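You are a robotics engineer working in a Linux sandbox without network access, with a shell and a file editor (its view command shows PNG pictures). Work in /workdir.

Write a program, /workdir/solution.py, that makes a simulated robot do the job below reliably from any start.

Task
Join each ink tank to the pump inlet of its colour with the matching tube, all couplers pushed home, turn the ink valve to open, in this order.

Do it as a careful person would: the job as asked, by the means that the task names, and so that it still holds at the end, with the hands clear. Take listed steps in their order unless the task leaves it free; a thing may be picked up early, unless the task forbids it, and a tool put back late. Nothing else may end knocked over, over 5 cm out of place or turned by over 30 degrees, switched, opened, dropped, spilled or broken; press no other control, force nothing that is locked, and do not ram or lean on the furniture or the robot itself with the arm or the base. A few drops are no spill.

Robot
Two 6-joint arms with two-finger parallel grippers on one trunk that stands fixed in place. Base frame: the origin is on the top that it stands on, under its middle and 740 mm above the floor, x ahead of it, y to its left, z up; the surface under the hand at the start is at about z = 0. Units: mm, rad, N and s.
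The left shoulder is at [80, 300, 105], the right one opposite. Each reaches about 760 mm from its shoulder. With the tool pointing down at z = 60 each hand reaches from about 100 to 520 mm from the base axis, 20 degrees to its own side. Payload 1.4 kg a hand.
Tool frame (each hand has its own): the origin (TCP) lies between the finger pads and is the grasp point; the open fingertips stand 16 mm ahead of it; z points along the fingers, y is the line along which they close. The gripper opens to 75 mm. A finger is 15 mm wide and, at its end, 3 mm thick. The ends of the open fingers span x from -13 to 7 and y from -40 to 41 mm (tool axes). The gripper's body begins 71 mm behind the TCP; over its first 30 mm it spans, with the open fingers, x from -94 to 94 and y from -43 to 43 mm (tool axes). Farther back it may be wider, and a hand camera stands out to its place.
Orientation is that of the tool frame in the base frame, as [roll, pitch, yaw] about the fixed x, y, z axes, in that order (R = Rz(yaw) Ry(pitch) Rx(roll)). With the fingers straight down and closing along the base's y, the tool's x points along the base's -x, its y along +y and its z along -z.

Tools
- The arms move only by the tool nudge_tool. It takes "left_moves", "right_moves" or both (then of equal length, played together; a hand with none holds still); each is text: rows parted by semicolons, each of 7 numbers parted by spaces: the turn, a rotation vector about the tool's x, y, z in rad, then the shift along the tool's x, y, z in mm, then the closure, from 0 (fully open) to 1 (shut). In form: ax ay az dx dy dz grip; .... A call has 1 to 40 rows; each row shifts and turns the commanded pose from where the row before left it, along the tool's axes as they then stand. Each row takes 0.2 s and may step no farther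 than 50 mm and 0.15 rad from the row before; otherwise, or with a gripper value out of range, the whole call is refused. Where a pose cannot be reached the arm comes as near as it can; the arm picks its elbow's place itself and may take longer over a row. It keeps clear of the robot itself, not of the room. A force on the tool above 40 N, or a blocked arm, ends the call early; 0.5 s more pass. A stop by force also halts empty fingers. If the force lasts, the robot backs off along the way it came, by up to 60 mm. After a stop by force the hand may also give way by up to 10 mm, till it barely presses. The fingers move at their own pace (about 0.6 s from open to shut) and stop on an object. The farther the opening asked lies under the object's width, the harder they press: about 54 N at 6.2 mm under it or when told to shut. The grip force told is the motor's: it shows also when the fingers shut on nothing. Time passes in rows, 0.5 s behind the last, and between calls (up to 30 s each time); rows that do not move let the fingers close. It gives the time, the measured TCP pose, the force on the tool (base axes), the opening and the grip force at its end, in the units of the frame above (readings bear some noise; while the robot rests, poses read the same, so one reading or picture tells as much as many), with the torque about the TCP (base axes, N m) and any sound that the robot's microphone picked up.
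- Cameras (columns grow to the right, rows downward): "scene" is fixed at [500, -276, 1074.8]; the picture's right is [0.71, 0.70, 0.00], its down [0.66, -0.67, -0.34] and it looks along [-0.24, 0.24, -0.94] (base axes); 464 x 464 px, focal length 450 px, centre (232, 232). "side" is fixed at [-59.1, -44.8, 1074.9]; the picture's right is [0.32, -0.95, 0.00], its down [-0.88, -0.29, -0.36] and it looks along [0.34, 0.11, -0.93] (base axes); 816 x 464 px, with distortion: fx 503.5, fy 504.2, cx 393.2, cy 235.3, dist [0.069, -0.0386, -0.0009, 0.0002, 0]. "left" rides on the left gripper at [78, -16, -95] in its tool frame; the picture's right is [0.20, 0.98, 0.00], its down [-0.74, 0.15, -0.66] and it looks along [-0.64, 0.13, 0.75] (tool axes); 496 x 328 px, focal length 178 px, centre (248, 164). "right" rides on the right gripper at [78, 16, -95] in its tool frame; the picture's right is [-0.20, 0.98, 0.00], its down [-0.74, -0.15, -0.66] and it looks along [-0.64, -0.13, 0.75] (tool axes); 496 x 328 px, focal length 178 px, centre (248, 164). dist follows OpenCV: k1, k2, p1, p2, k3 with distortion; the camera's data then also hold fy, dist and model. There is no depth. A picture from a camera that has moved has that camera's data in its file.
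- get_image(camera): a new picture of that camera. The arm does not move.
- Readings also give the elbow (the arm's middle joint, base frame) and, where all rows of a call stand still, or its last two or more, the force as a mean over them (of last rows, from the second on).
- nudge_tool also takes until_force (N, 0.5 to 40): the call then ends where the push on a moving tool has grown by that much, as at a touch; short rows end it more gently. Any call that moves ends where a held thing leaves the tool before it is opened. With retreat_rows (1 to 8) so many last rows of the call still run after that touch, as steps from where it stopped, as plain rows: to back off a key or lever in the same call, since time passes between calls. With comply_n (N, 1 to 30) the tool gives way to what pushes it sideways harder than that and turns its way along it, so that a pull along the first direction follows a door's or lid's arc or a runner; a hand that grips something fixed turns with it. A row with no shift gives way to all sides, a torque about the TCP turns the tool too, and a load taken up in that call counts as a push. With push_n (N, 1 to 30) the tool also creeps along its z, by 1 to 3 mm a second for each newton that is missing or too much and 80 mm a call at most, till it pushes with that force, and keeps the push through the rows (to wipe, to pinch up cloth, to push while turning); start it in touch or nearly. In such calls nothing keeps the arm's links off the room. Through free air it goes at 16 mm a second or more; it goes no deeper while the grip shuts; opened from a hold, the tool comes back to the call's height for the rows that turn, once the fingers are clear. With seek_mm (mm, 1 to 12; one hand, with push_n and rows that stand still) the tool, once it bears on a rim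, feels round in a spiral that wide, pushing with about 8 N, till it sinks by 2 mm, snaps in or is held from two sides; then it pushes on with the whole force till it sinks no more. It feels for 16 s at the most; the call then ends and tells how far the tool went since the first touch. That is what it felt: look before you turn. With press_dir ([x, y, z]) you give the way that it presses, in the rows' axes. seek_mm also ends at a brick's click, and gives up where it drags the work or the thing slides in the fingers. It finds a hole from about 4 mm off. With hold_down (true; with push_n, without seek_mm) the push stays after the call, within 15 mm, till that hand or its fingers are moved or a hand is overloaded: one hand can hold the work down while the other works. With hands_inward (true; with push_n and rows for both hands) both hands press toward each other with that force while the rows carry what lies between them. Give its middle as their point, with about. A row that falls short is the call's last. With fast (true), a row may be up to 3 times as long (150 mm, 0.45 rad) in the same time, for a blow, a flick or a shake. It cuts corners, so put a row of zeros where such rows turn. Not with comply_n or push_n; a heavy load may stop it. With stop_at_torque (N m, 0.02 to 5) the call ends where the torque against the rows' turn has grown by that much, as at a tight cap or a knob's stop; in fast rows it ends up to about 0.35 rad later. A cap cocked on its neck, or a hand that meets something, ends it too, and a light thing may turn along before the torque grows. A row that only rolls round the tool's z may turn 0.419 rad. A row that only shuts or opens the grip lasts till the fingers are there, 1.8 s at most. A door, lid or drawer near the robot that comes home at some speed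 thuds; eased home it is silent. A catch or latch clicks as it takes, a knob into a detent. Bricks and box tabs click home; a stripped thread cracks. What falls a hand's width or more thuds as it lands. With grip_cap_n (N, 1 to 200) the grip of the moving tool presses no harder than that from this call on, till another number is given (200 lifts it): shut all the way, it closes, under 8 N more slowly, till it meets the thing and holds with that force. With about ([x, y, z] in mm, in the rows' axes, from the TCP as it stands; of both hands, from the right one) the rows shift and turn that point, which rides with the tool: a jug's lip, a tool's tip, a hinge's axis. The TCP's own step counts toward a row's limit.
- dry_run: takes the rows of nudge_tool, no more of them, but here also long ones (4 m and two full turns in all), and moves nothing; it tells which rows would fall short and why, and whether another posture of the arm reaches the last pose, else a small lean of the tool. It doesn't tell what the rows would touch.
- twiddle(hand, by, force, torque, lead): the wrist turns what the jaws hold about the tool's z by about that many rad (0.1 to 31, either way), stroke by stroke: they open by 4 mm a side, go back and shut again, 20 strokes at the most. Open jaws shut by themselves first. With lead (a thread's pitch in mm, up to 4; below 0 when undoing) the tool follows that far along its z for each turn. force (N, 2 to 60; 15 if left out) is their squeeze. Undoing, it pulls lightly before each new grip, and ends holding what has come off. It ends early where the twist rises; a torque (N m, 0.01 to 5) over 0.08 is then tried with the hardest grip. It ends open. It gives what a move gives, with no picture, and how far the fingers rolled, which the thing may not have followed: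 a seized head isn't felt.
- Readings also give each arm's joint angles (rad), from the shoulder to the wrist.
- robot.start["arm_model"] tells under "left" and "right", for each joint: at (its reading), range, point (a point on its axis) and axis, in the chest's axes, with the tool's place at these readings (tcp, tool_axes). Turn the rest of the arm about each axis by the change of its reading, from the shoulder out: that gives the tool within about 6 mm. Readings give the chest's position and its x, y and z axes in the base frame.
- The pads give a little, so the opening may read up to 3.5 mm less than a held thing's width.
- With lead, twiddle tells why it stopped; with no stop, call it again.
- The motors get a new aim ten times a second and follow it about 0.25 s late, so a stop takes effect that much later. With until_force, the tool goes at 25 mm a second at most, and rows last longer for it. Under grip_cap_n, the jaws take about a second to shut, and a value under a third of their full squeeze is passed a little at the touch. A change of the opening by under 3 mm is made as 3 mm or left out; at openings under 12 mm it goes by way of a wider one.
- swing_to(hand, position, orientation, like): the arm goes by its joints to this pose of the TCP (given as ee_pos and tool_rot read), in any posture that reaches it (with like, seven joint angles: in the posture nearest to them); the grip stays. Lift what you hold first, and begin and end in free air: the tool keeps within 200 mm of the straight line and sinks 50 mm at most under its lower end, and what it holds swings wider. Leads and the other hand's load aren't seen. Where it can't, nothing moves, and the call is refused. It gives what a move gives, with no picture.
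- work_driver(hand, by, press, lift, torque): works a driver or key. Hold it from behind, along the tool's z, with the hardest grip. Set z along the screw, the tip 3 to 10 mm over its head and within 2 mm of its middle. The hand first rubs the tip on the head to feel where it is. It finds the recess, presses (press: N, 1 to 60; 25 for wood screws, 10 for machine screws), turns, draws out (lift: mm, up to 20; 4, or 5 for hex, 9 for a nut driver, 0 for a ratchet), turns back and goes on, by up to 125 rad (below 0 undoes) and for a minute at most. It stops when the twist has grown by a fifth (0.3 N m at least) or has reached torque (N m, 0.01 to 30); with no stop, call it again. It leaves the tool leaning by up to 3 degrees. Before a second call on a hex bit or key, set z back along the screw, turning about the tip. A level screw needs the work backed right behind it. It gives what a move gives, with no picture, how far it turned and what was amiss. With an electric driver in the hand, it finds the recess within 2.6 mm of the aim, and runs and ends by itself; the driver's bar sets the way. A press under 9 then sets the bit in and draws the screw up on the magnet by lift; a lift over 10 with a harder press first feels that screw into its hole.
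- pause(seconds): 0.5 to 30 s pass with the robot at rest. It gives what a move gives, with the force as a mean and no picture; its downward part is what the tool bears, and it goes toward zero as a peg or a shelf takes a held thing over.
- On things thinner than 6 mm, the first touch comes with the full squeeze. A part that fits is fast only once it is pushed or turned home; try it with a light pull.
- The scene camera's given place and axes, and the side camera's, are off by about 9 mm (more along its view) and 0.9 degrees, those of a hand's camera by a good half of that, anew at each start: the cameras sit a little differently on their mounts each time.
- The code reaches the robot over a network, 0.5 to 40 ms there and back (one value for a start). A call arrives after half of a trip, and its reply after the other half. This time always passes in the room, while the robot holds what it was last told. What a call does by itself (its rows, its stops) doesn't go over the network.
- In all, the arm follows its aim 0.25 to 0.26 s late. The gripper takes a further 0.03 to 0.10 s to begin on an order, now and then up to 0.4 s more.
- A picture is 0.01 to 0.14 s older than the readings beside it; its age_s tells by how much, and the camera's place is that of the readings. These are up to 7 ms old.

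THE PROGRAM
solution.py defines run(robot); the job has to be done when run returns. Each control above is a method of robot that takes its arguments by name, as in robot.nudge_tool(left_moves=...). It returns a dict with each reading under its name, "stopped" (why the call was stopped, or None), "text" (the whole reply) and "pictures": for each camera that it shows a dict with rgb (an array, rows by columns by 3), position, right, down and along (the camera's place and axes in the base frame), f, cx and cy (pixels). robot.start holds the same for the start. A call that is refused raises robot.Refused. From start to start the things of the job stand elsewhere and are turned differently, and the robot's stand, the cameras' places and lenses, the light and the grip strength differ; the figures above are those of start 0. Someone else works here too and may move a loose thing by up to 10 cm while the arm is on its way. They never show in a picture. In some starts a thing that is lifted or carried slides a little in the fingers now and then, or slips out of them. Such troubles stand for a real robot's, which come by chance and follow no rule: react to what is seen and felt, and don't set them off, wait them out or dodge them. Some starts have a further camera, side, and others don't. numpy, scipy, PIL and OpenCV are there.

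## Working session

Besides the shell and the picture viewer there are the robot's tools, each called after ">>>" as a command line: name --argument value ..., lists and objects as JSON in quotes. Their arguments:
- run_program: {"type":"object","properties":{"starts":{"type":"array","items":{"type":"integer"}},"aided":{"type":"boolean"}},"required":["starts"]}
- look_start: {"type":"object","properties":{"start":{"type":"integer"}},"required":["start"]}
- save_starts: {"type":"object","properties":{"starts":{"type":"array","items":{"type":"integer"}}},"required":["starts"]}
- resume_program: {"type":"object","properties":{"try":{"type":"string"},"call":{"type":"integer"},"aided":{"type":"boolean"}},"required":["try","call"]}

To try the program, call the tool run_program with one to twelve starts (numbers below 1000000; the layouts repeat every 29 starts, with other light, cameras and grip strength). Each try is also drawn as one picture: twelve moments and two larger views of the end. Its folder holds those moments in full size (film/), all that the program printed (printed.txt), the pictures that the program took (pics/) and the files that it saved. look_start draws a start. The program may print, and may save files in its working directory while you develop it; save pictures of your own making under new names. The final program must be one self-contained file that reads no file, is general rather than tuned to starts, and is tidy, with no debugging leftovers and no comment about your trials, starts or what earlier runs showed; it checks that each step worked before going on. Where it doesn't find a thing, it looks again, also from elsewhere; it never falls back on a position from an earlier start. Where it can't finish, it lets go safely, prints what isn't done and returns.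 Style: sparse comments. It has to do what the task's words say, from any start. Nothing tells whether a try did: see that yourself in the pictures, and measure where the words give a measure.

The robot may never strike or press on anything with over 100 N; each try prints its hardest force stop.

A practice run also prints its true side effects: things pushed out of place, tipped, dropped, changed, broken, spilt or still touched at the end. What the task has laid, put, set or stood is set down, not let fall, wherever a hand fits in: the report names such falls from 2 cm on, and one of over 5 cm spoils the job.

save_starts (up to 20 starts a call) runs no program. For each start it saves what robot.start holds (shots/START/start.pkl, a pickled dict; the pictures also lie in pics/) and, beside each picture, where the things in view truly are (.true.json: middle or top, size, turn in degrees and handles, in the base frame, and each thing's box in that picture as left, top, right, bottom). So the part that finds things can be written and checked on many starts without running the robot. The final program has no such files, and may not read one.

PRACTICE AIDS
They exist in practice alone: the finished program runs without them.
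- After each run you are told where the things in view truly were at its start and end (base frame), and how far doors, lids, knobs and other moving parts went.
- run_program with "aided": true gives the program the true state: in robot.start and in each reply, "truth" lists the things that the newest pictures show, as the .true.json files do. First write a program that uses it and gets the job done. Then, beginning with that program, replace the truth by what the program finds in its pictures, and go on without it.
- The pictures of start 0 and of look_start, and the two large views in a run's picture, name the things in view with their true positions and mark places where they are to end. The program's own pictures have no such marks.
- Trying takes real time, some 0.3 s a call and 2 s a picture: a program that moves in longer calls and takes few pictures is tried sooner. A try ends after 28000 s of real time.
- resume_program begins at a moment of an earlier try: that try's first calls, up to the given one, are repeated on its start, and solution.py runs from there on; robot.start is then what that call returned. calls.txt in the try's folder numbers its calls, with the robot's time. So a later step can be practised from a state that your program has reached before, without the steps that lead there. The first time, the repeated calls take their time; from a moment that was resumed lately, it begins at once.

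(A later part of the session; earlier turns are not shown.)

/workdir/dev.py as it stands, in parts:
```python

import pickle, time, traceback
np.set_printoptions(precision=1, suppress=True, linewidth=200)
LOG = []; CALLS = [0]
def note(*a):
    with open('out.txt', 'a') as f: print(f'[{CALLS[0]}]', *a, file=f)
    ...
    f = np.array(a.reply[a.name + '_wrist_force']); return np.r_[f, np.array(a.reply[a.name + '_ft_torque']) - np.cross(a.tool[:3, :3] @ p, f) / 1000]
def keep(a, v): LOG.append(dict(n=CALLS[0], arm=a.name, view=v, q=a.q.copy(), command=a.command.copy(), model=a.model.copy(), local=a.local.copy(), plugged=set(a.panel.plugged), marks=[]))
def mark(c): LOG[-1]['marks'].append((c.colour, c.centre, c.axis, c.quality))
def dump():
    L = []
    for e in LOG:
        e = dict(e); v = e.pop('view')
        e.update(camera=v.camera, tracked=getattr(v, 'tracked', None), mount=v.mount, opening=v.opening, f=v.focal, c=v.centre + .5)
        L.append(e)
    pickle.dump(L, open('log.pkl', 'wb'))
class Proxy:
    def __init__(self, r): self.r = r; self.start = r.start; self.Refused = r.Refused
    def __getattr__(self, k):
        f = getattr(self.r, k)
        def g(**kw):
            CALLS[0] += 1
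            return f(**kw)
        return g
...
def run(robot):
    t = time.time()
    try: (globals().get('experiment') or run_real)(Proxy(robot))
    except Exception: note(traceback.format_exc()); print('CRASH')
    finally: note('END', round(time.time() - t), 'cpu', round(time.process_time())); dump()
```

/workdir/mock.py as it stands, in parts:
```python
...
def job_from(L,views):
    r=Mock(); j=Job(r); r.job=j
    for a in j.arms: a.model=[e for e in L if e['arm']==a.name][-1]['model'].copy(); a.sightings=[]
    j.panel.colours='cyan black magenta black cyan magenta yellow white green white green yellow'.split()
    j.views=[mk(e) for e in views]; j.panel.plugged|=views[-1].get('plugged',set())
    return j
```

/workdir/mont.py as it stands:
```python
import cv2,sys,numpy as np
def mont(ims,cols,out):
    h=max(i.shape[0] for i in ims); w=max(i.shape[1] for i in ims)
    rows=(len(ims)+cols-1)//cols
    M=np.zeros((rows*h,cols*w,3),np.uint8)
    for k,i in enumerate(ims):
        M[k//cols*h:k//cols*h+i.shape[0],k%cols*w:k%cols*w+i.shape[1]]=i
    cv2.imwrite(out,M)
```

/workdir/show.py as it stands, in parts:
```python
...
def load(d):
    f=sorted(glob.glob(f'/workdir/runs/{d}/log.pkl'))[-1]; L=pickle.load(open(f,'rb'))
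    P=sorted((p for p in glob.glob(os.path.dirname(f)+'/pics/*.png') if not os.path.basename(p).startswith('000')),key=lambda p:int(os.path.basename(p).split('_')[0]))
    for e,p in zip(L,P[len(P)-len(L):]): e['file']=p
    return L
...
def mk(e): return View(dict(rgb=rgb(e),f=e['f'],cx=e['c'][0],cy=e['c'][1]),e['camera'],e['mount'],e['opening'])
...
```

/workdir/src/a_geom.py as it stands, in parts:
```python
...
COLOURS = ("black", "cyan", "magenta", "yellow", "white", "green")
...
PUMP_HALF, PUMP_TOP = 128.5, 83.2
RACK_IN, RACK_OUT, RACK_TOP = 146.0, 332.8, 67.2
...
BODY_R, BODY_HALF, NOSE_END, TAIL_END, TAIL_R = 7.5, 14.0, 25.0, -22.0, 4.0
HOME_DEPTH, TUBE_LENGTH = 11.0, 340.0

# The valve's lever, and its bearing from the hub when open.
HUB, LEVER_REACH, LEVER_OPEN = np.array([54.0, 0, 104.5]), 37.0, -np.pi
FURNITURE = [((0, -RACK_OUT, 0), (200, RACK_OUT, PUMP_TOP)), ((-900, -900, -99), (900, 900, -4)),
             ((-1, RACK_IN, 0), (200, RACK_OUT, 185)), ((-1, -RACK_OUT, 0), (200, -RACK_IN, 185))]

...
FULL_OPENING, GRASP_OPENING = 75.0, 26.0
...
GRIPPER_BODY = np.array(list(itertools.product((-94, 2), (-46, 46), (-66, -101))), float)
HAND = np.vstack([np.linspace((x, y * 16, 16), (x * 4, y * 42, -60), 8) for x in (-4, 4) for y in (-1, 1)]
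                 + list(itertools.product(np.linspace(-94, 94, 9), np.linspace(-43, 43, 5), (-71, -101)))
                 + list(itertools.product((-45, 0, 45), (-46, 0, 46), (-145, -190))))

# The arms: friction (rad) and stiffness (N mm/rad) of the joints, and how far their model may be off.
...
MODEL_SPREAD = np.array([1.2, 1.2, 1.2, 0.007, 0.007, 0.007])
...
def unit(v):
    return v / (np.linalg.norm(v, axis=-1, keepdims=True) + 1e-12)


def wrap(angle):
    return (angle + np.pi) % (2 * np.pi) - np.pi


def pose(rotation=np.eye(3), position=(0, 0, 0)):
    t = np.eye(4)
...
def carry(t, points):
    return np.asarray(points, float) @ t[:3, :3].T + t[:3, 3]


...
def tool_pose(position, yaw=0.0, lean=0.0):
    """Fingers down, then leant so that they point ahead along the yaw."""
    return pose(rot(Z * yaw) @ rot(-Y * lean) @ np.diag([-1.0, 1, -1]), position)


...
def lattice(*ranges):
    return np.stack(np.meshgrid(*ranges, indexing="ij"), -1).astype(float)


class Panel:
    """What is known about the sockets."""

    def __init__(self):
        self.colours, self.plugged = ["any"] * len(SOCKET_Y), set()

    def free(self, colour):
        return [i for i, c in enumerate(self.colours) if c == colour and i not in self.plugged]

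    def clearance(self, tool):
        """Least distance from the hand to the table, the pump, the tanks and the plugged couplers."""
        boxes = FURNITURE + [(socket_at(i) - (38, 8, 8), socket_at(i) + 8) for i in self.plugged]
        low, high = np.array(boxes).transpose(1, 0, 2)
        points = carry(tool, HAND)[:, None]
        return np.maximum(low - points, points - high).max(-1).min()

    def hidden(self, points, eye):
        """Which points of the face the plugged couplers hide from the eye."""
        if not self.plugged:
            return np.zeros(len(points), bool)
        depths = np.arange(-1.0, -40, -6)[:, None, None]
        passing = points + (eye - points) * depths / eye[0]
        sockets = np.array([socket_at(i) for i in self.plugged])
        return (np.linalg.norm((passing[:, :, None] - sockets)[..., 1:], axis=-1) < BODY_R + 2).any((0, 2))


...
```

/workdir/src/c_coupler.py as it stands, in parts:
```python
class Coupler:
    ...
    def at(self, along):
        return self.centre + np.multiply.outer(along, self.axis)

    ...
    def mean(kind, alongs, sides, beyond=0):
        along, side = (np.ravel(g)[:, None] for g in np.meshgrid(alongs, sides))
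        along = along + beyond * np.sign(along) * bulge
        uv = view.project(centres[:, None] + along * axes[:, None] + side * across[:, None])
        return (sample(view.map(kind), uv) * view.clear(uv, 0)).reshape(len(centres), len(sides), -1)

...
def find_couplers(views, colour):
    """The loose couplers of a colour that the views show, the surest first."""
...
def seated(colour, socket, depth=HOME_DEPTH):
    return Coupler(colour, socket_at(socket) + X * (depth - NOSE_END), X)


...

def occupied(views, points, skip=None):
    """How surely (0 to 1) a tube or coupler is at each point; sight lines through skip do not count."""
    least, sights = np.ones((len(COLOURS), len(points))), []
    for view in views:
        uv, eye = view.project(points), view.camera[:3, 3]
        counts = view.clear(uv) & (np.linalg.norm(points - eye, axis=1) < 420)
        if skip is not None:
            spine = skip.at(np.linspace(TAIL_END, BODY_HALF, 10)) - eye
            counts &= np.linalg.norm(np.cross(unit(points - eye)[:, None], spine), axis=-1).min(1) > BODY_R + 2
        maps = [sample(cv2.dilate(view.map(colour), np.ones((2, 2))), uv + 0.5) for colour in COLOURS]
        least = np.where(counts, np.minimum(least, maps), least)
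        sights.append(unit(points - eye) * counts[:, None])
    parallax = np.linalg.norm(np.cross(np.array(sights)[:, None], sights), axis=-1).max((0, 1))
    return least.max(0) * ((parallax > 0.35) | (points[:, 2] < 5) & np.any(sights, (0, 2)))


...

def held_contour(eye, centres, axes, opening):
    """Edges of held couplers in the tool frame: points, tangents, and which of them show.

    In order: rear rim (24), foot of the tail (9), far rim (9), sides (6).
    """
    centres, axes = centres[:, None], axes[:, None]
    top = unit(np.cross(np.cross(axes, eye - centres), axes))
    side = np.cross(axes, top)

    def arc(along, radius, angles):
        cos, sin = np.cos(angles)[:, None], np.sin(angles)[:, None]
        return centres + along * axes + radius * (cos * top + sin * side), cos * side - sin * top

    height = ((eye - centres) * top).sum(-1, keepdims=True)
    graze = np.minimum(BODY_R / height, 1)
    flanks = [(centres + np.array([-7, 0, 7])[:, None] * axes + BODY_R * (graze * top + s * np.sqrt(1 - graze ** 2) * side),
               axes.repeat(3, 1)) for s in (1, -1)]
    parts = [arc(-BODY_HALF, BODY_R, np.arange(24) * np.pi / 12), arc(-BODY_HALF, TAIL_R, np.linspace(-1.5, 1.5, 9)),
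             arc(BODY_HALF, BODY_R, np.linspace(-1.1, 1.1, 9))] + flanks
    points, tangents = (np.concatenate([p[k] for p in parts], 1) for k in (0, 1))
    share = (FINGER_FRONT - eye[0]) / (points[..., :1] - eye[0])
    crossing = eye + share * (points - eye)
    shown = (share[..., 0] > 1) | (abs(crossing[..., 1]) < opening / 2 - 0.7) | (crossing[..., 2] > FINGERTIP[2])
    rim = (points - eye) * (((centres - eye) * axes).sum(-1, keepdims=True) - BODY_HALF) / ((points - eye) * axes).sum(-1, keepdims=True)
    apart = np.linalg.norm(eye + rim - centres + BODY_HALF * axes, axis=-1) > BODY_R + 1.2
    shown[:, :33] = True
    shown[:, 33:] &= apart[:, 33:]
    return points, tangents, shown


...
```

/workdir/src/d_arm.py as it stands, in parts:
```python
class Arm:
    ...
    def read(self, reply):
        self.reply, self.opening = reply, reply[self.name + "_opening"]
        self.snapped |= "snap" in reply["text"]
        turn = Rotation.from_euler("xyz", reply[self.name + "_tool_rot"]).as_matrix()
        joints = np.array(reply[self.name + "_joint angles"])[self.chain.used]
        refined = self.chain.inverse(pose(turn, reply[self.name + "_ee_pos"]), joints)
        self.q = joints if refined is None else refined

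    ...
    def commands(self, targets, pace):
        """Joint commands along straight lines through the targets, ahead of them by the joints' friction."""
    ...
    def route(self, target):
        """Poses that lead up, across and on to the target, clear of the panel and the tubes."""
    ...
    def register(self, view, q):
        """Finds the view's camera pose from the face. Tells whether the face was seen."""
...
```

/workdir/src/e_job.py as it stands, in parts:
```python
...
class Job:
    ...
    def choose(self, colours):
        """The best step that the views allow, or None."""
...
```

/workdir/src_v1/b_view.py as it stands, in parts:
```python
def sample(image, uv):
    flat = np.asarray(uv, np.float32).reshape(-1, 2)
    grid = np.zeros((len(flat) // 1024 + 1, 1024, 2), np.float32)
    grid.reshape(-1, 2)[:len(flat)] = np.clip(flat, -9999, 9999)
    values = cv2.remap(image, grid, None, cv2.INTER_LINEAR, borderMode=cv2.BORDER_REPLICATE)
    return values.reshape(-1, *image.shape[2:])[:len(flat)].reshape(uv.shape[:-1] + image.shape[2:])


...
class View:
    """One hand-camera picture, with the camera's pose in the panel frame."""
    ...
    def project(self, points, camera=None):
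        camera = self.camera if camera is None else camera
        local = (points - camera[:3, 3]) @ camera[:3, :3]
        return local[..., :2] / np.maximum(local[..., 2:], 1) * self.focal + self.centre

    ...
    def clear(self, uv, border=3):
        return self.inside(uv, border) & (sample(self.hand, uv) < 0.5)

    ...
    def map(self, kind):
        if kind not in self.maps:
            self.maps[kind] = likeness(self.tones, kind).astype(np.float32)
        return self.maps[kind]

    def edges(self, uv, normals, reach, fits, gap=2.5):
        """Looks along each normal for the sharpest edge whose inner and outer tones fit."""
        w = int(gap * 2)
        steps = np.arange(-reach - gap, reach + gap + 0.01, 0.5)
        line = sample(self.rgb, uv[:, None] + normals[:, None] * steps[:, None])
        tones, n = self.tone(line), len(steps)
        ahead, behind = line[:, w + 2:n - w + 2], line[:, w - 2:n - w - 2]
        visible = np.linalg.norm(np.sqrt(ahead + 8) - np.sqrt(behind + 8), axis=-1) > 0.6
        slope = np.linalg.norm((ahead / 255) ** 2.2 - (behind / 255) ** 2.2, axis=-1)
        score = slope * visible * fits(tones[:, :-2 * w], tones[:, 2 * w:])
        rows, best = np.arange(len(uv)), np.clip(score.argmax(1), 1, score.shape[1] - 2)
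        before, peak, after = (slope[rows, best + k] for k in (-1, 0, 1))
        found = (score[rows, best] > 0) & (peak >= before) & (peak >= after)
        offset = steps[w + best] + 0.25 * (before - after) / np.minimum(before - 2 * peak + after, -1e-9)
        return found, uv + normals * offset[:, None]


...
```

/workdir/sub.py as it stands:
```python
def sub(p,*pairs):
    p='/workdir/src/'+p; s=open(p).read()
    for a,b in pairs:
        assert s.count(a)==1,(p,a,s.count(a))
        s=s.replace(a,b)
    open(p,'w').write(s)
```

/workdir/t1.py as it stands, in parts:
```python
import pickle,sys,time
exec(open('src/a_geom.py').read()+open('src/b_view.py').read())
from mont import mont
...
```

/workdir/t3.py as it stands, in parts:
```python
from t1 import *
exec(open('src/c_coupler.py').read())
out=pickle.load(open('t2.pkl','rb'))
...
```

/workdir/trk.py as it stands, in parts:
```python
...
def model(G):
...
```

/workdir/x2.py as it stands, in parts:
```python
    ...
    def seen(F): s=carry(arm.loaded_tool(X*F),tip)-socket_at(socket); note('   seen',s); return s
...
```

View /workdir/v/a.png

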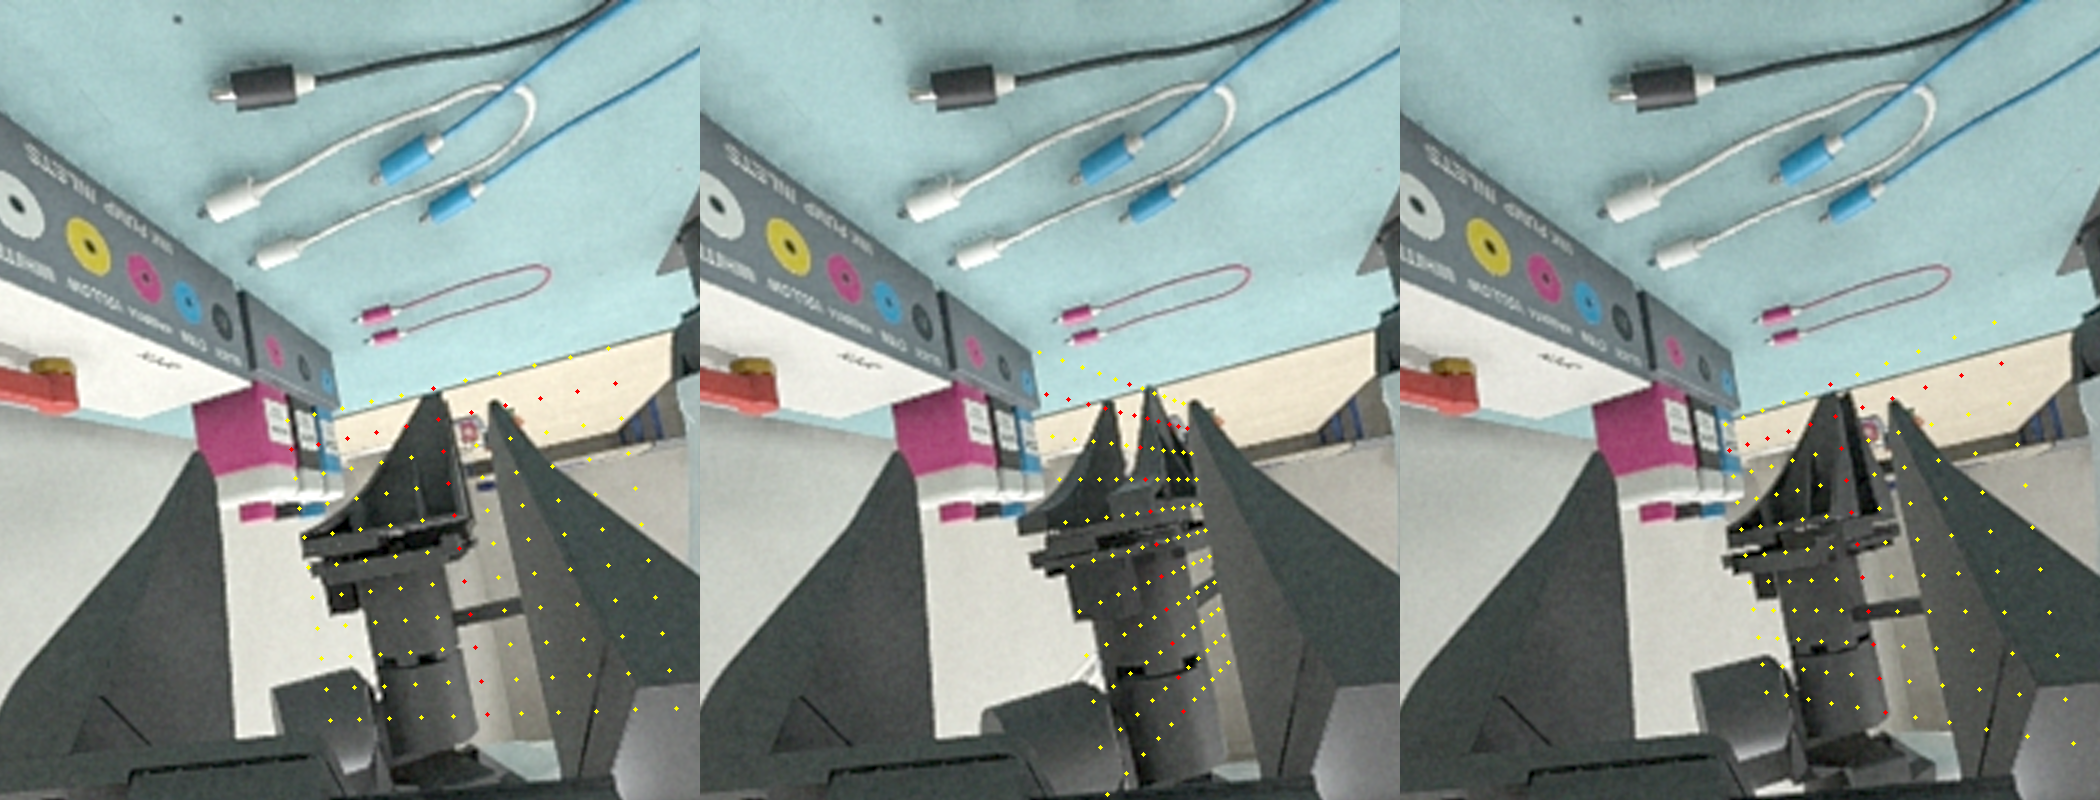

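```bash
cd /workdir && python3 - <<'E'
s=open('dev.py').read()
a=s.index('def keep(a, v)'); b=s.index('def mark')
s=s[:a]+'''def flush(v):
    if hasattr(v, 'entry'): v.entry.update(camera=v.camera, tracked=getattr(v, 'tracked', None), mount=v.mount, opening=v.opening, f=v.focal, c=v.centre + .5)
View.__del__ = flush
import weakref
ALIVE = weakref.WeakSet()
def keep(a, v):
    v.entry = dict(n=CALLS[0], arm=a.name, q=a.q.copy(), command=a.command.copy(), model=a.model.copy(), local=a.local.copy(), plugged=set(a.panel.plugged), marks=[])
    LOG.append(v.entry); flush(v); ALIVE.add(v)
    if len(LOG) % 10 == 0: dump()
'''+s[b:]
a=s.index('def dump'); b=s.index('class Proxy')
s=s[:a]+'''def dump():
    for v in list(ALIVE): flush(v)
    pickle.dump(LOG, open('log.pkl', 'wb'))
'''+s[b:]
s=s.replace("note('END', round(time.time() - t), 'cpu', round(time.process_time()))","note('END', round(time.time() - t), 'cpu', round(time.process_time()), 'MB', resource.getrusage(0).ru_maxrss // 1024)").replace("import pickle, time, traceback","import pickle, time, traceback, resource")
open('dev.py','w').write(s)
E
cat > p1.py <<'E'
from mock import *
import cProfile,pstats
L=load('024_start7')
V=[e for e in L if 78<e['n']<=96]
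print(len(V))
pr=cProfile.Profile(); pr.enable()
t=time.process_time(); j=job_from(L,V); print('views',time.process_time()-t)
t=time.process_time(); s=j.choose(COLOURS); print('choose',time.process_time()-t)
a=j.arms[0]; a.sightings=[(e['q'],e['camera'],np.diag(1/MODEL_SPREAD)) for e in L if e['arm']=='left' and e['tracked']][:20]
t=time.process_time()
for e in V:
    if e['arm']=='left': a.local=e['local']; a.register(mk(e),e['q'])
print('register4',time.process_time()-t)
t=time.process_time(); a.commands(a.route(tool_pose((-100,0,50),0,.7)),35); print('commands',time.process_time()-t)
pr.disable(); pstats.Stats(pr).sort_stats('cumulative').print_stats(32)
E
python3 p1.py 2>&1 | cut -c1-150; cat runs/024_start7/calls.txt | awk '{d=$2-p; p=$2; s[$4]+=d; n[$4]++} END{for(k in s) print k,n[k],s[k]}'
```

```text
8
views 0.09859651599999997
choose 2.66051253
register4 0.9992678090000005
commands 0.015284942000000079
         2046955 function calls (2045783 primitive calls) in 3.745 seconds

   Ordered by: cumulative time
   List reduced from 503 to 32 due to restriction <32>

   ncalls  tottime  percall  cumtime  percall filename:lineno(function)
        1    0.000    0.000    2.625    2.625 <string>:1289(choose)
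        5    0.012    0.002    2.318    0.464 <string>:672(find_couplers)
       40    0.111    0.003    2.162    0.054 <string>:616(lying_couplers)
        4    0.000    0.000    0.951    0.238 <string>:1015(register)
       61    0.015    0.000    0.857    0.014 <string>:568(fit_coupler)
        4    0.000    0.000    0.736    0.184 <string>:1001(learn)
      192    0.014    0.000    0.719    0.004 <string>:1007(cost)
     3858    0.019    0.000    0.418    0.000 <string>:877(predicted)
      230    0.005    0.000    0.402    0.002 <string>:548(lying_score)
    42237    0.370    0.000    0.370    0.000 {method 'reduce' of 'numpy.ufunc' objects}
      150    0.007    0.000    0.367    0.002 <string>:559(best_lying)
     4822    0.019    0.000    0.365    0.000 <string>:107(difference)
     9495    0.360    0.000    0.360    0.000 <string>:269(project)
     6274    0.031    0.000    0.350    0.000 <string>:601(cost)
     1610    0.086    0.000    0.350    0.000 <string>:539(mean)
     2050    0.009    0.000    0.309    0.000 <string>:282(clear)
     4088    0.186    0.000    0.300    0.000 <string>:189(links)
     3994    0.005    0.000    0.298    0.000 <string>:197(forward)
     4835    0.068    0.000    0.292    0.000 <string>:73(rotvec)


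get_image 164 11.2
nudge_tool 363 747.9
dry_run 18 25.5
```

```bash
cd /workdir && cat > tr.py <<'E'
from mock import *
STRIDE=8.0
def support(views, colour, points):
    """From -1 to 1: how well the views agree that a tube of this colour passes each point."""
    votes, weights = 0, 0.5
    for view in views:
        uv = view.project(points)
        weight = view.clear(uv) * np.clip((420 - np.linalg.norm(points - view.camera[:3, 3], axis=-1)) / 200, 0, 1)
        votes, weights = votes + weight * (2 * sample(view.ridge(colour), uv) - 1), weights + weight
    return votes / weights
def ridge(self,colour):
    k='r'+colour
    if k not in self.maps:
        m=cv2.GaussianBlur(self.map(colour),(0,0),0.8)
        self.maps[k]=np.clip(1.4*m-0.9*cv2.GaussianBlur(m,(0,0),8),0,1)
    return self.maps[k]
View.ridge=ridge
BENDS=np.array([(0,0)]+[(r*np.cos(a),r*np.sin(a)) for r,n in((.13,6),(.28,8),(.45,8)) for a in np.arange(n)*2*np.pi/n])
def trace(views, coupler, length=TUBE_LENGTH):
    """Follows the tube from a coupler's tail."""
    paths, ways, scores = coupler.at(np.array([[TAIL_END]])), -coupler.axis[None], np.zeros(1)
    for _ in range(int(length / STRIDE)):
        aside = unit(np.cross(ways, Z))
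        turned = unit(ways[:, None] + BENDS @ np.stack([aside, np.cross(aside, ways)], 1))
        ends = paths[:, -1:] + STRIDE * turned
        ends[..., 2] = np.maximum(ends[..., 2], 3)
        gains = scores[:, None] + support(views, coupler.colour, ends) - 2 * (BENDS ** 2).sum(1) - ends[..., 2] / 300
        order = np.argsort(-gains.ravel())
        order = order[np.sort(np.unique(np.round(ends.reshape(-1, 3)[order] / 2.5), axis=0, return_index=True)[1])[:120]]
        parent, bend = np.divmod(order, len(BENDS))
        ways, scores = unit(ends[parent, bend] - paths[parent, -1]), gains[parent, bend]
        paths = np.concatenate([paths[parent], ends[parent, bend, None]], 1)
    return paths[0]
COL=dict(black=(0,0,0),cyan=(255,200,0),magenta=(255,0,255),yellow=(0,220,255),white=(255,255,255),green=(0,160,0))
def scene(run,a,b):
    L=load(run); V=[e for e in L if a<e['n']<=b and e['opening']>70]; j=job_from(L,V)
    t=time.process_time(); T={}
    for c in COLOURS:
        P=[seated(c,i) for i in j.panel.plugged if j.panel.colours[i]==c]
        ends=P+(find_couplers(j.views,c)[:2-len(P)] if len(P)<2 else [])
        if ends:
            p=trace(j.views,ends[0]); T[c]=(p,ends,support(j.views,c,p))
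            print(c,len(P),len(ends),'sup %.2f'%T[c][2].mean(), 'end miss',(p[-1]-ends[1].at(TAIL_END)) if len(ends)>1 else None, 'near', np.linalg.norm(p-ends[-1].at(TAIL_END),axis=1).argmin(), 'zmax',p[:,2].max().round())
    print(len(V),'views',time.process_time()-t)
    im=np.full((420,1000,3),170,np.uint8); f=lambda p:(int(500-p[1]),int(60-p[0]))
    g=lambda p:(int(500-p[1]),int(415-p[2]))
    cv2.line(im,f((0,333)),f((0,-333)),(60,60,60),1)
    for c,(p,ends,s) in T.items():
        for q,k in zip(p,s): cv2.circle(im,f(q),3 if k>0 else 1,COL[c],-1); cv2.circle(im,g(q),2 if k>0 else 1,COL[c],-1)
        for e in ends: cv2.line(im,f(e.at(-14)),f(e.at(14)),COL[c],12)
    return im,j,T,V
if __name__=='__main__':
    ims=[scene(*a)[0] for a in eval(sys.argv[1])]
    mont(ims,2,'v/a.png')
E
python3 tr.py "[('024_start7',0,25),('024_start7',200,216),('024_start7',410,430),('024_start7',505,524),('024_start12',514,530),('024_start12',505,513)]"
```

```text
black 0 2 sup 0.58 end miss [-77.1 156.8 202.8] near 2 zmax 210.0
cyan 0 2 sup 0.31 end miss [ -91.7 -203.6  183.2] near 0 zmax 204.0
magenta 0 2 sup 0.47 end miss [ 9.2 -3.3  6. ] near 41 zmax 13.0
yellow 0 2 sup 0.82 end miss [ 2.8 -2.2 -3.3] near 42 zmax 13.0
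white 0 2 sup 0.86 end miss [ 7.  -2.4  0.8] near 41 zmax 8.0
green 0 2 sup 0.14 end miss [-296.8 -155.2   -4.5] near 0 zmax 7.0
12 views 5.2760456510000004
black 1 2 sup 0.62 end miss [-7.1 -4.4 20.7] near 40 zmax 46.0
cyan 0 2 sup 0.46 end miss [-114.7   43.   240.3] near 0 zmax 248.0
magenta 0 2 sup 0.54 end miss [13.6 -6.3 11.9] near 40 zmax 19.0
yellow 2 2 sup 0.74 end miss [  6.6  -3.9 -15.7] near 40 zmax 45.0
white 0 2 sup 0.68 end miss [-133.4   37.7  124.7] near 0 zmax 132.0
green 2 2 sup 0.80 end miss [ 4.8 -4.2  4.9] near 41 zmax 50.0
8 views 2.6881108109999996
black 2 2 sup 0.59 end miss [ 4.3 -7.8  2.6] near 41 zmax 47.0
cyan 2 2 sup 0.76 end miss [ 9.  -6.2  2. ] near 41 zmax 47.0
magenta 0 2 sup 0.53 end miss [13.9  2.   1. ] near 40 zmax 9.0
yellow 2 2 sup 0.69 end miss [  5.   -4.9 -18. ] near 40 zmax 45.0
white 2 2 sup 0.84 end miss [ 7.9 -0.2  4.7] near 41 zmax 49.0
green 2 2 sup 0.77 end miss [ 5.2 -4.3  3.2] near 41 zmax 48.0
8 views 1.4025481200000005
black 2 2 sup 0.41 end miss [-5.   1.6 -0.7] near 42 zmax 45.0
cyan 2 2 sup 0.70 end miss [ 9.6 -5.7  1.2] near 41 zmax 68.0
magenta 2 2 sup 0.72 end miss [7.5 0.1 7.6] near 41 zmax 52.0
yellow 2 2 sup 0.69 end miss [ 7.1 -4.   1.4] near 41 zmax 46.0
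white 2 2 sup 0.84 end miss [ 8.1 -0.6  2. ] near 41 zmax 47.0
green 2 2 sup 0.77 end miss [ 4.1 -4.8  3.4] near 41 zmax 48.0
8 views 1.1998722340000008
black 2 2 sup 0.61 end miss [ 4.4 -8.   2.2] near 41 zmax 47.0
cyan 2 2 sup 0.68 end miss [ 9.8 -2.6  3.4] near 41 zmax 48.0
magenta 1 2 sup 0.72 end miss [5.4 4.8 9. ] near 41 zmax 45.0
yellow 2 2 sup 0.69 end miss [  5.   -2.3 -11.9] near 41 zmax 45.0
white 2 2 sup 0.84 end miss [6.2 0.1 3.1] near 41 zmax 48.0
green 2 2 sup 0.77 end miss [ 5.5 -4.5  1.2] near 41 zmax 46.0
8 views 1.500299975999999
black 2 2 sup 0.58 end miss [  7.6   2.5 -11.8] near 41 zmax 45.0
cyan 2 2 sup 0.58 end miss [-230.8   63.4  161.4] near 17 zmax 206.0
magenta 1 2 sup 0.72 end miss [10.   7.9  3.2] near 40 zmax 45.0
yellow 2 2 sup 0.55 end miss [ -5.8 -15.5 -14.2] near 40 zmax 45.0
white 2 2 sup 0.75 end miss [ 1.6 -2.1  0.7] near 42 zmax 46.0
green 2 2 sup 0.64 end miss [ 0.9 -5.2 -2.1] near 42 zmax 45.0
3 views 0.9255890339999997
```

View /workdir/v/a.png

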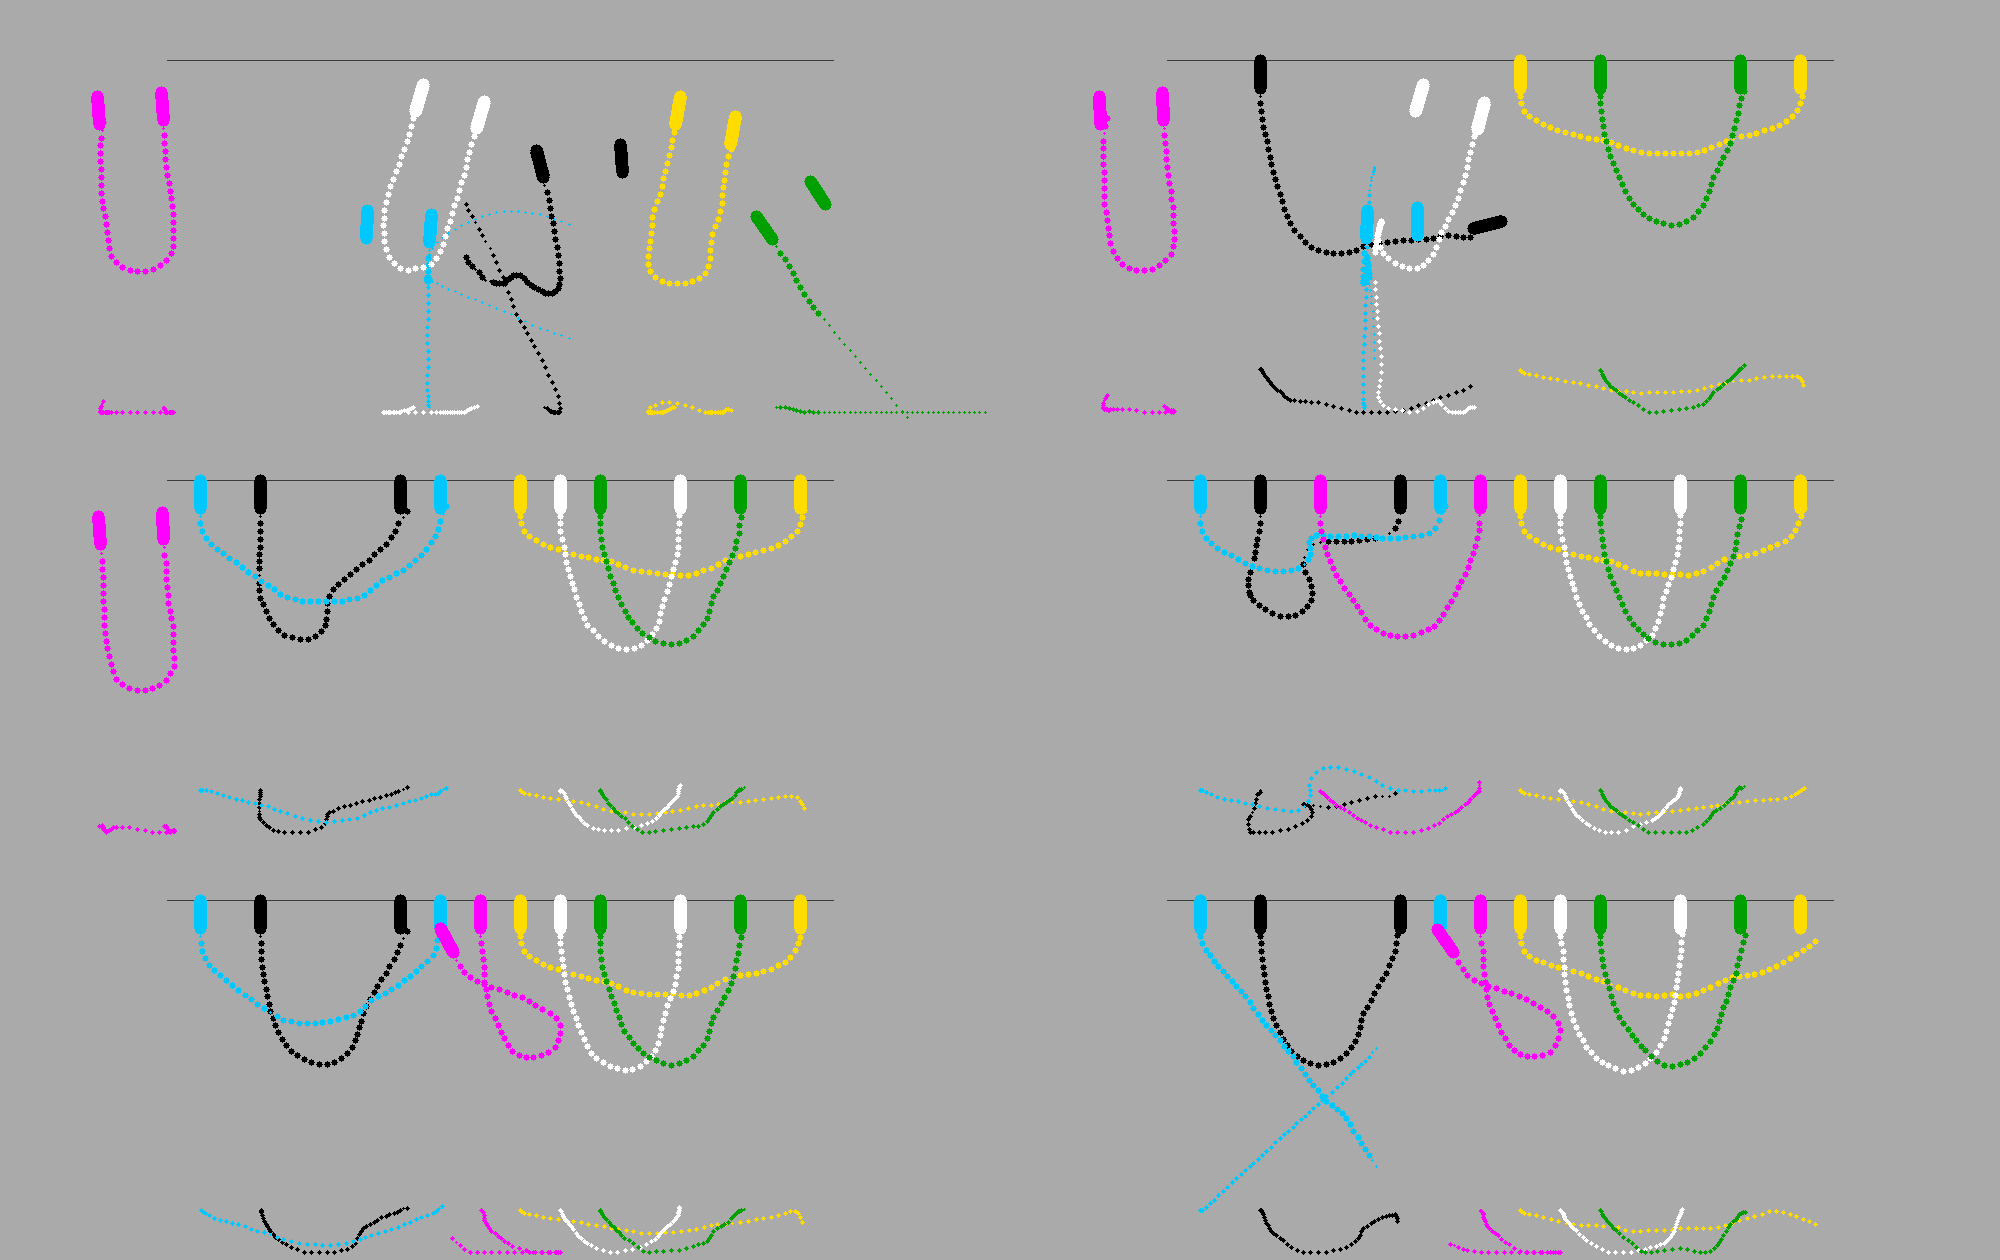

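```bash
cd /workdir && sed -n 289,316p runs/024_start7/out.txt | cut -c1-220; python3 - <<'E'
from show import *
L=load('024_start7'); ims=[]
for e in L[-2:]:
    v=mk(e); g=lattice(np.arange(130,-20,-.4),np.arange(140,-140,-.4),(PUMP_TOP,))[:,:,0]
    ims.append(sample(v.rgb,v.project(g)).astype(np.uint8)[...,::-1].copy())
mont(ims,2,'v/a.png')
E
```

```text
[526]   lever -89.03844613100527
[529]     turn 0 -60.0 [ 72.3 -31.9  99.2] [ 1.8  0.4 -0.2 -0.   0.  -0. ] t: 697.6
 0]]
[530]     turn 0 -61.0 [ 72.1 -32.5  99.8] [1.2 0.1 0.1 0.  0.  0. ] t: 705.5
 0]]
[531]     turn 1.5 -62.0 [ 71.1 -32.1 100.1] [ 4.2  1.9 -0.6 -0.   0.  -0. ] t: 708.5
 0]]
[532]     turn 3.0 -67.0 [ 68.5 -34.1 100.6] [ 3.2  2.3 -0.3  0.   0.  -0.1] t: 721.2
 0]]
[533]     turn 3.0 -70.0 [ 66.5 -33.6 100.9] [ 4.6  2.4  0.1 -0.   0.   0. ] t: 733.6
 0]]
[534]     turn 4.5 -94.0 [ 51.  -38.4  99.2] [ 1.7  0.7 -0.6 -0.   0.1  0. ] t: 734.9
 0]]
[535]     turn 4.5 -118.0 [ 35.3 -35.8  98.8] [ 4.2 -0.4  1.4 -0.   0.1  0. ] t: 736.2
 0]]
[536]     turn 4.5 -141.0 [ 23.9 -24.7  99.4] [ 4.4 -0.4  1.5 -0.   0.1  0. ] t: 737.5
 0]]
[537]     turn 4.5 -158.0 [ 18.3 -14.7  99.8] [ 2.9 -2.9  0.3  0.   0.1  0. ] t: 738.9
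 0]]
[538]     turn 4.5 -169.0 [ 15.4  -7.4 101. ] [ 1.9 -4.9  0.3  0.1  0.   0. ] t: 770.0
 0]]
[539]     turn 4.5 -169.0 [ 15.5  -7.2 101. ] [ 0.  -6.3 -2.2  0.1  0.   0. ] t: 771.8
 0]]
[540]     turn 6.0 -170.0 [ 15.5  -6.5 101.3] [ 1.9 -7.5 -0.7  0.1  0.  -0.1] t: 773.2
 0]]
[544]   lever -179.87284378580543
[545] END 1899 cpu 201
```

View /workdir/v/a.png

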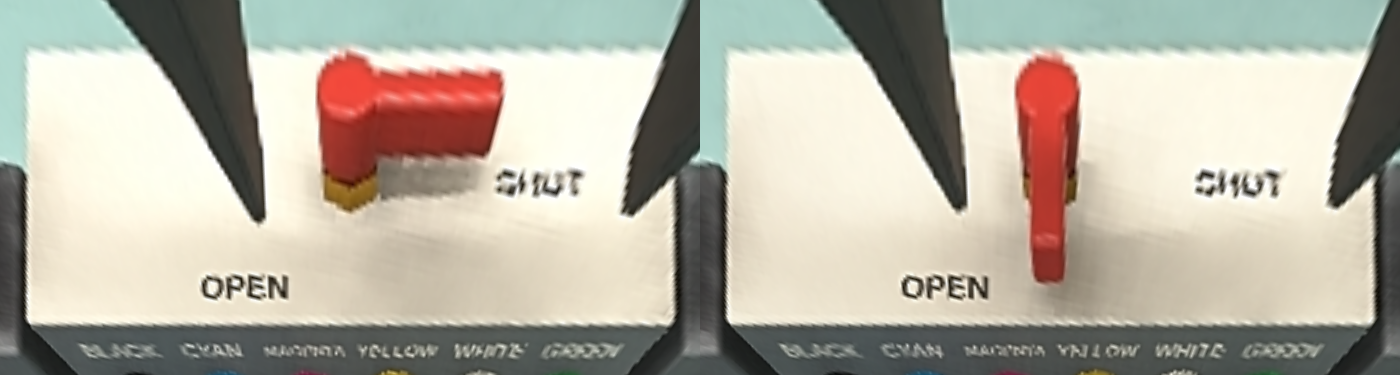

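```bash
cd /workdir && cp -r src src_v2 && python3 - <<'E'
from sub import sub
import re
sub('a_geom.py',
('''HOME_DEPTH, TUBE_LENGTH = 11.0, 340.0
''','''HOME_DEPTH, TUBE_LENGTH, TUBE_R = 11.0, 330.0, 3.0
'''),
('''((-900, -900, -99), (900, 900, -4)),
             ((-1, RACK_IN, 0), (200, RACK_OUT, 185)), ((-1, -RACK_OUT, 0), (200, -RACK_IN, 185))]''',
'''((-900, -900, -99), (900, 900, -6)),
             ((7.5, RACK_IN, 0), (200, RACK_OUT, 185)), ((7.5, -RACK_OUT, 0), (200, -RACK_IN, 185))]'''),
('''HAND = np.vstack([np.linspace((x, y * 16, 16), (x * 4, y * 42, -60), 8) for x in (-4, 4) for y in (-1, 1)]
                 + list(itertools.product(np.linspace(-94, 94, 9), np.linspace(-43, 43, 5), (-71, -101)))
                 + list(itertools.product((-45, 0, 45), (-46, 0, 46), (-145, -190))))
''','''# A finger's sections: z, the x of its front edge, its thickness.
FINGER_SECTIONS = np.array([(-58, -94, 27), (-46, -66, 26), (-35, -44, 22), (-24, -33, 17), (-8, -22, 9), (16, -4, 3)]).T
'''),
('''def wrap(angle):
    return (angle + np.pi) % (2 * np.pi) - np.pi


''',''),
('''class Panel:
''','''def hand_points():
    """The outside of the hand in the tool frame, with all that the fingers sweep as they close on a coupler."""
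    levels, fronts, thicknesses = FINGER_SECTIONS
    points = []
    for z in (16, 12, 7, 1, -6, -13, -20, -27, -34, -40, -46, -52, -58):
        front, thick = np.interp(z, levels, fronts), np.interp(z, levels, thicknesses)
        for x in np.linspace(front, 4, int((4 - front) / 8) + 2):
            outer = GRASP_OPENING / 2 + thick * np.interp(x, (front, front / 2), (0.5, 1))
            points += [(x, side * y, z) for side in (1, -1) for y in (outer, *np.arange(8, min(outer, 16), 6))]
    body = lattice(np.linspace(-92, 4, 9), np.linspace(-46, 46, 9), (-71,))
    camera = lattice((70, 82, 94), np.linspace(-38, 38, 7), (-76, -101))
    wrist = lattice((-80, -45, 0, 45), (-46, 0, 46), (-110, -145, -190))
    return np.vstack([points] + [part.reshape(-1, 3) for part in (body, camera, wrist)])


HAND = hand_points()


class Panel:
'''))
sub('b_view.py',('''    def edges(self, uv''','''    def ridges(self, colour):
        """The colour's map, with broad patches played down."""
        if (colour,) not in self.maps:
            fine = cv2.GaussianBlur(self.map(colour), (0, 0), 0.8)
            self.maps[colour,] = np.clip(1.4 * fine - 0.9 * cv2.blur(fine, (25, 25)), 0, 1)
        return self.maps[colour,]

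    def edges(self, uv'''))
s=open('src/c_coupler.py').read()
a=s.index('def occupied'); b=s.index('def held_contour')
s=s[:a]+s[b:]
s=s.rstrip('\n')+'''


STRIDE = 8.0
BENDS = np.array([(r * np.cos(a), r * np.sin(a)) for r, n in ((0, 1), (0.13, 6), (0.28, 8), (0.45, 8))
                  for a in np.arange(n) * 2 * np.pi / n])


def support(views, colour, points):
    """From -1 to 1: how well the views agree that a tube of this colour passes each point."""
    votes, weights = 0, 1.0
    for view in views:
        near = np.clip((420 - np.linalg.norm(points - view.camera[:3, 3], axis=-1)) / 200, 0, 1)
        if near.any():
            uv = view.project(points)
            weight = near * view.clear(uv)
            votes, weights = votes + weight * (2 * sample(view.ridges(colour), uv) - 1), weights + weight
    return votes / weights + np.zeros(points.shape[:-1])


def trace(views, coupler, length):
    """Follows the tube from a coupler's tail by a beam search, as far as it is seen."""
    paths, ways, scores = coupler.at(np.array([[TAIL_END]])), -coupler.axis[None], np.zeros(1)
    for _ in range(int(length / STRIDE)):
        aside = unit(np.cross(ways, Z))
        ends = paths[:, -1:] + STRIDE * unit(ways[:, None] + BENDS @ np.stack([aside, np.cross(aside, ways)], 1))
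        ends[..., 2] = np.maximum(ends[..., 2], TUBE_R)
        strain = 2 * (BENDS ** 2).sum(1) + ends[..., 2] / 200 + np.maximum(ends[..., 2] - 55, 0) / 40
        gains = scores[:, None] + support(views, coupler.colour, ends) - strain
        order = np.argsort(-gains.ravel())
        cells = np.round(ends.reshape(-1, 3)[order] / 2.5) @ (1, 1e3, 1e6)
        parent, bend = np.divmod(order[np.sort(np.unique(cells, return_index=True)[1])[:120]], len(BENDS))
        ways, scores = unit(ends[parent, bend] - paths[parent, -1]), gains[parent, bend]
        paths = np.concatenate([paths[parent], ends[parent, bend, None]], 1)
    sure = np.cumsum(support(views, coupler.colour, paths[0, 1:]) - 0.15)
    return paths[0, :np.argmax(np.r_[0, sure]) + 1]


class Scene:
    """The loose couplers and the run of the tubes, as a set of views shows them."""

    def __init__(self, views, panel):
        self.loose, self.runs, balls = [], {}, [np.zeros((0, 6))]
        self.owners = []
        for colour in COLOURS:
            plugged = [seated(colour, i) for i in panel.plugged if panel.colours[i] == colour]
            loose = find_couplers(views, colour)[:2 - len(plugged)] if len(plugged) < 2 else []
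            self.loose += loose
            for end in plugged + loose:
                run = self.runs[end] = trace(views, end, TUBE_LENGTH / len(plugged + loose) + STRIDE)
                marks = np.arange(0, len(run) - 0.9, 0.5)
                tube = np.stack([np.interp(marks, np.arange(len(run)), column) for column in run.T], -1)
                give = np.minimum(tube[:, 2] - TUBE_R, (marks * STRIDE) ** 2 / 120 if end in plugged else np.inf)
                spine = np.arange(-9.0, 10, 4.5)
                balls += [np.c_[tube, np.full(len(tube), TUBE_R), give, marks * STRIDE],
                          np.c_[end.at(spine), np.full(len(spine), BODY_R), 0 * spine, TAIL_END - spine]]
                self.owners += [end] * (len(tube) + len(spine))
        balls = np.vstack(balls)
        self.points, (self.radii, self.give, self.along) = balls[:, :3], balls[:, 3:].T

    def part(self, end, first, last):
        """Marks what belongs to this end, between two distances along its tube."""
        return np.array([owner is end for owner in self.owners], bool) & (self.along > first) & (self.along < last)

    def obstruction(self, tool, skip):
        """How far above this pose the hand, coming down, would be held up by what is not skipped."""
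        hand = carry(tool, HAND)
        hand = hand[hand[:, 2] < 75]
        near = ~skip & np.all((self.points > hand.min(0) - 9) & (self.points < hand.max(0) + 9) | (Z > 0), 1)
        points, radii, give = self.points[near], self.radii[near], self.give[near]
        gaps = ((points[:, None, :2] - hand[:, :2]) ** 2).sum(-1)
        rise = np.sqrt(np.clip((radii[:, None] + 1) ** 2 - gaps, 0, radii[:, None] ** 2))
        return np.max(((points[:, 2] - give)[:, None] + rise - hand[:, 2])[rise > 0], initial=0)

    def crowding(self, coupler, skip):
        """About the number of tubes that pass close by or over the coupler."""
        gaps = np.linalg.norm((self.points[~skip, None] - coupler.at(np.array([-22, -8, 6])))[..., :2], axis=-1)
        return np.exp(-(gaps.min(1) / 24) ** 2).sum() / 10
'''
open('src/c_coupler.py','w').write(s)
E
sed -i 's/^def trace(views, coupler, length=TUBE_LENGTH):/def trace_old(views, coupler, length=TUBE_LENGTH):/' tr.py
cat > tr.py <<'E'
from mock import *
COL=dict(black=(0,0,0),cyan=(255,200,0),magenta=(255,0,255),yellow=(0,220,255),white=(255,255,255),green=(0,160,0))
def plan(S,extra=(),title=''):
    im=np.full((380,1000,3),170,np.uint8); f=lambda p:(int(500-p[1]),int(20-p[0])); g=lambda p:(int(500-p[1]),int(375-p[2]))
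    cv2.line(im,f((0,333)),f((0,-333)),(60,60,60),1)
    for e,p in S.runs.items():
        for q in p: cv2.circle(im,f(q),3,COL[e.colour],-1); cv2.circle(im,g(q),2,COL[e.colour],-1)
        cv2.line(im,f(e.at(-9)),f(e.at(9)),COL[e.colour],13); cv2.line(im,f(e.at(14)),f(e.at(25)),(90,90,90),3)
    for e in extra:
        if e is not None: cv2.arrowedLine(im,f(e.at(-14)),f(e.at(25)),(0,0,255),2,tipLength=.3)
    cv2.putText(im,title,(3,14),0,.5,(0,0,255),1)
    return im
def scene(run,a,b):
    L=load(run); V=[e for e in L if a<e['n']<=b and e['opening']>70]; j=job_from(L,V)
    t=time.process_time(); S=Scene(j.views,j.panel); print(len(V),'views',round(time.process_time()-t,1),[(e.colour[:2],len(p)) for e,p in S.runs.items()])
    return plan(S,title=f'{run} {b}'),j,S
if __name__=='__main__':
    ims=[scene(*a)[0] for a in eval(sys.argv[1])]
    mont(ims,2,'v/a.png')
E
python3 tr.py "[('024_start7',0,25),('024_start7',200,216),('024_start7',410,430),('024_start7',505,524),('024_start12',514,530),('024_start12',505,513),('024_start12',0,25),('024_start12',480,495)]"; python3 -c "
from show import *
print(HAND.shape)"
```

```text
12 views 4.4 [('bl', 15), ('bl', 22), ('cy', 5), ('cy', 8), ('ma', 22), ('ma', 22), ('ye', 22), ('ye', 22), ('wh', 22), ('wh', 22), ('gr', 11), ('gr', 15)]
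8 views 2.0 [('bl', 22), ('bl', 22), ('cy', 6), ('cy', 4), ('ma', 22), ('ma', 22), ('ye', 22), ('ye', 22), ('wh', 22), ('wh', 22), ('gr', 22), ('gr', 22)]
8 views 0.8 [('bl', 22), ('bl', 22), ('cy', 22), ('cy', 22), ('ma', 22), ('ma', 22), ('ye', 22), ('ye', 22), ('wh', 22), ('wh', 22), ('gr', 22), ('gr', 22)]
8 views 0.6 [('bl', 22), ('bl', 12), ('cy', 22), ('cy', 22), ('ma', 22), ('ma', 22), ('ye', 22), ('ye', 22), ('wh', 22), ('wh', 22), ('gr', 22), ('gr', 22)]
8 views 0.9 [('bl', 22), ('bl', 22), ('cy', 22), ('cy', 22), ('ma', 22), ('ma', 22), ('ye', 22), ('ye', 22), ('wh', 22), ('wh', 22), ('gr', 22), ('gr', 22)]
3 views 0.5 [('bl', 22), ('bl', 22), ('cy', 22), ('cy', 22), ('ma', 22), ('ma', 22), ('ye', 22), ('ye', 22), ('wh', 22), ('wh', 22), ('gr', 22), ('gr', 22)]
12 views 4.6 [('bl', 22), ('bl', 21), ('cy', 22), ('cy', 22), ('ma', 15), ('ma', 7), ('ye', 13), ('ye', 10), ('wh', 13), ('wh', 10), ('gr', 22), ('gr', 22)]
3 views 0.4 [('bl', 22), ('bl', 22), ('cy', 22), ('cy', 22), ('ma', 22), ('ma', 20), ('ye', 10), ('ye', 1), ('wh', 11), ('wh', 1), ('gr', 1), ('gr', 1)]
(687, 3)
```

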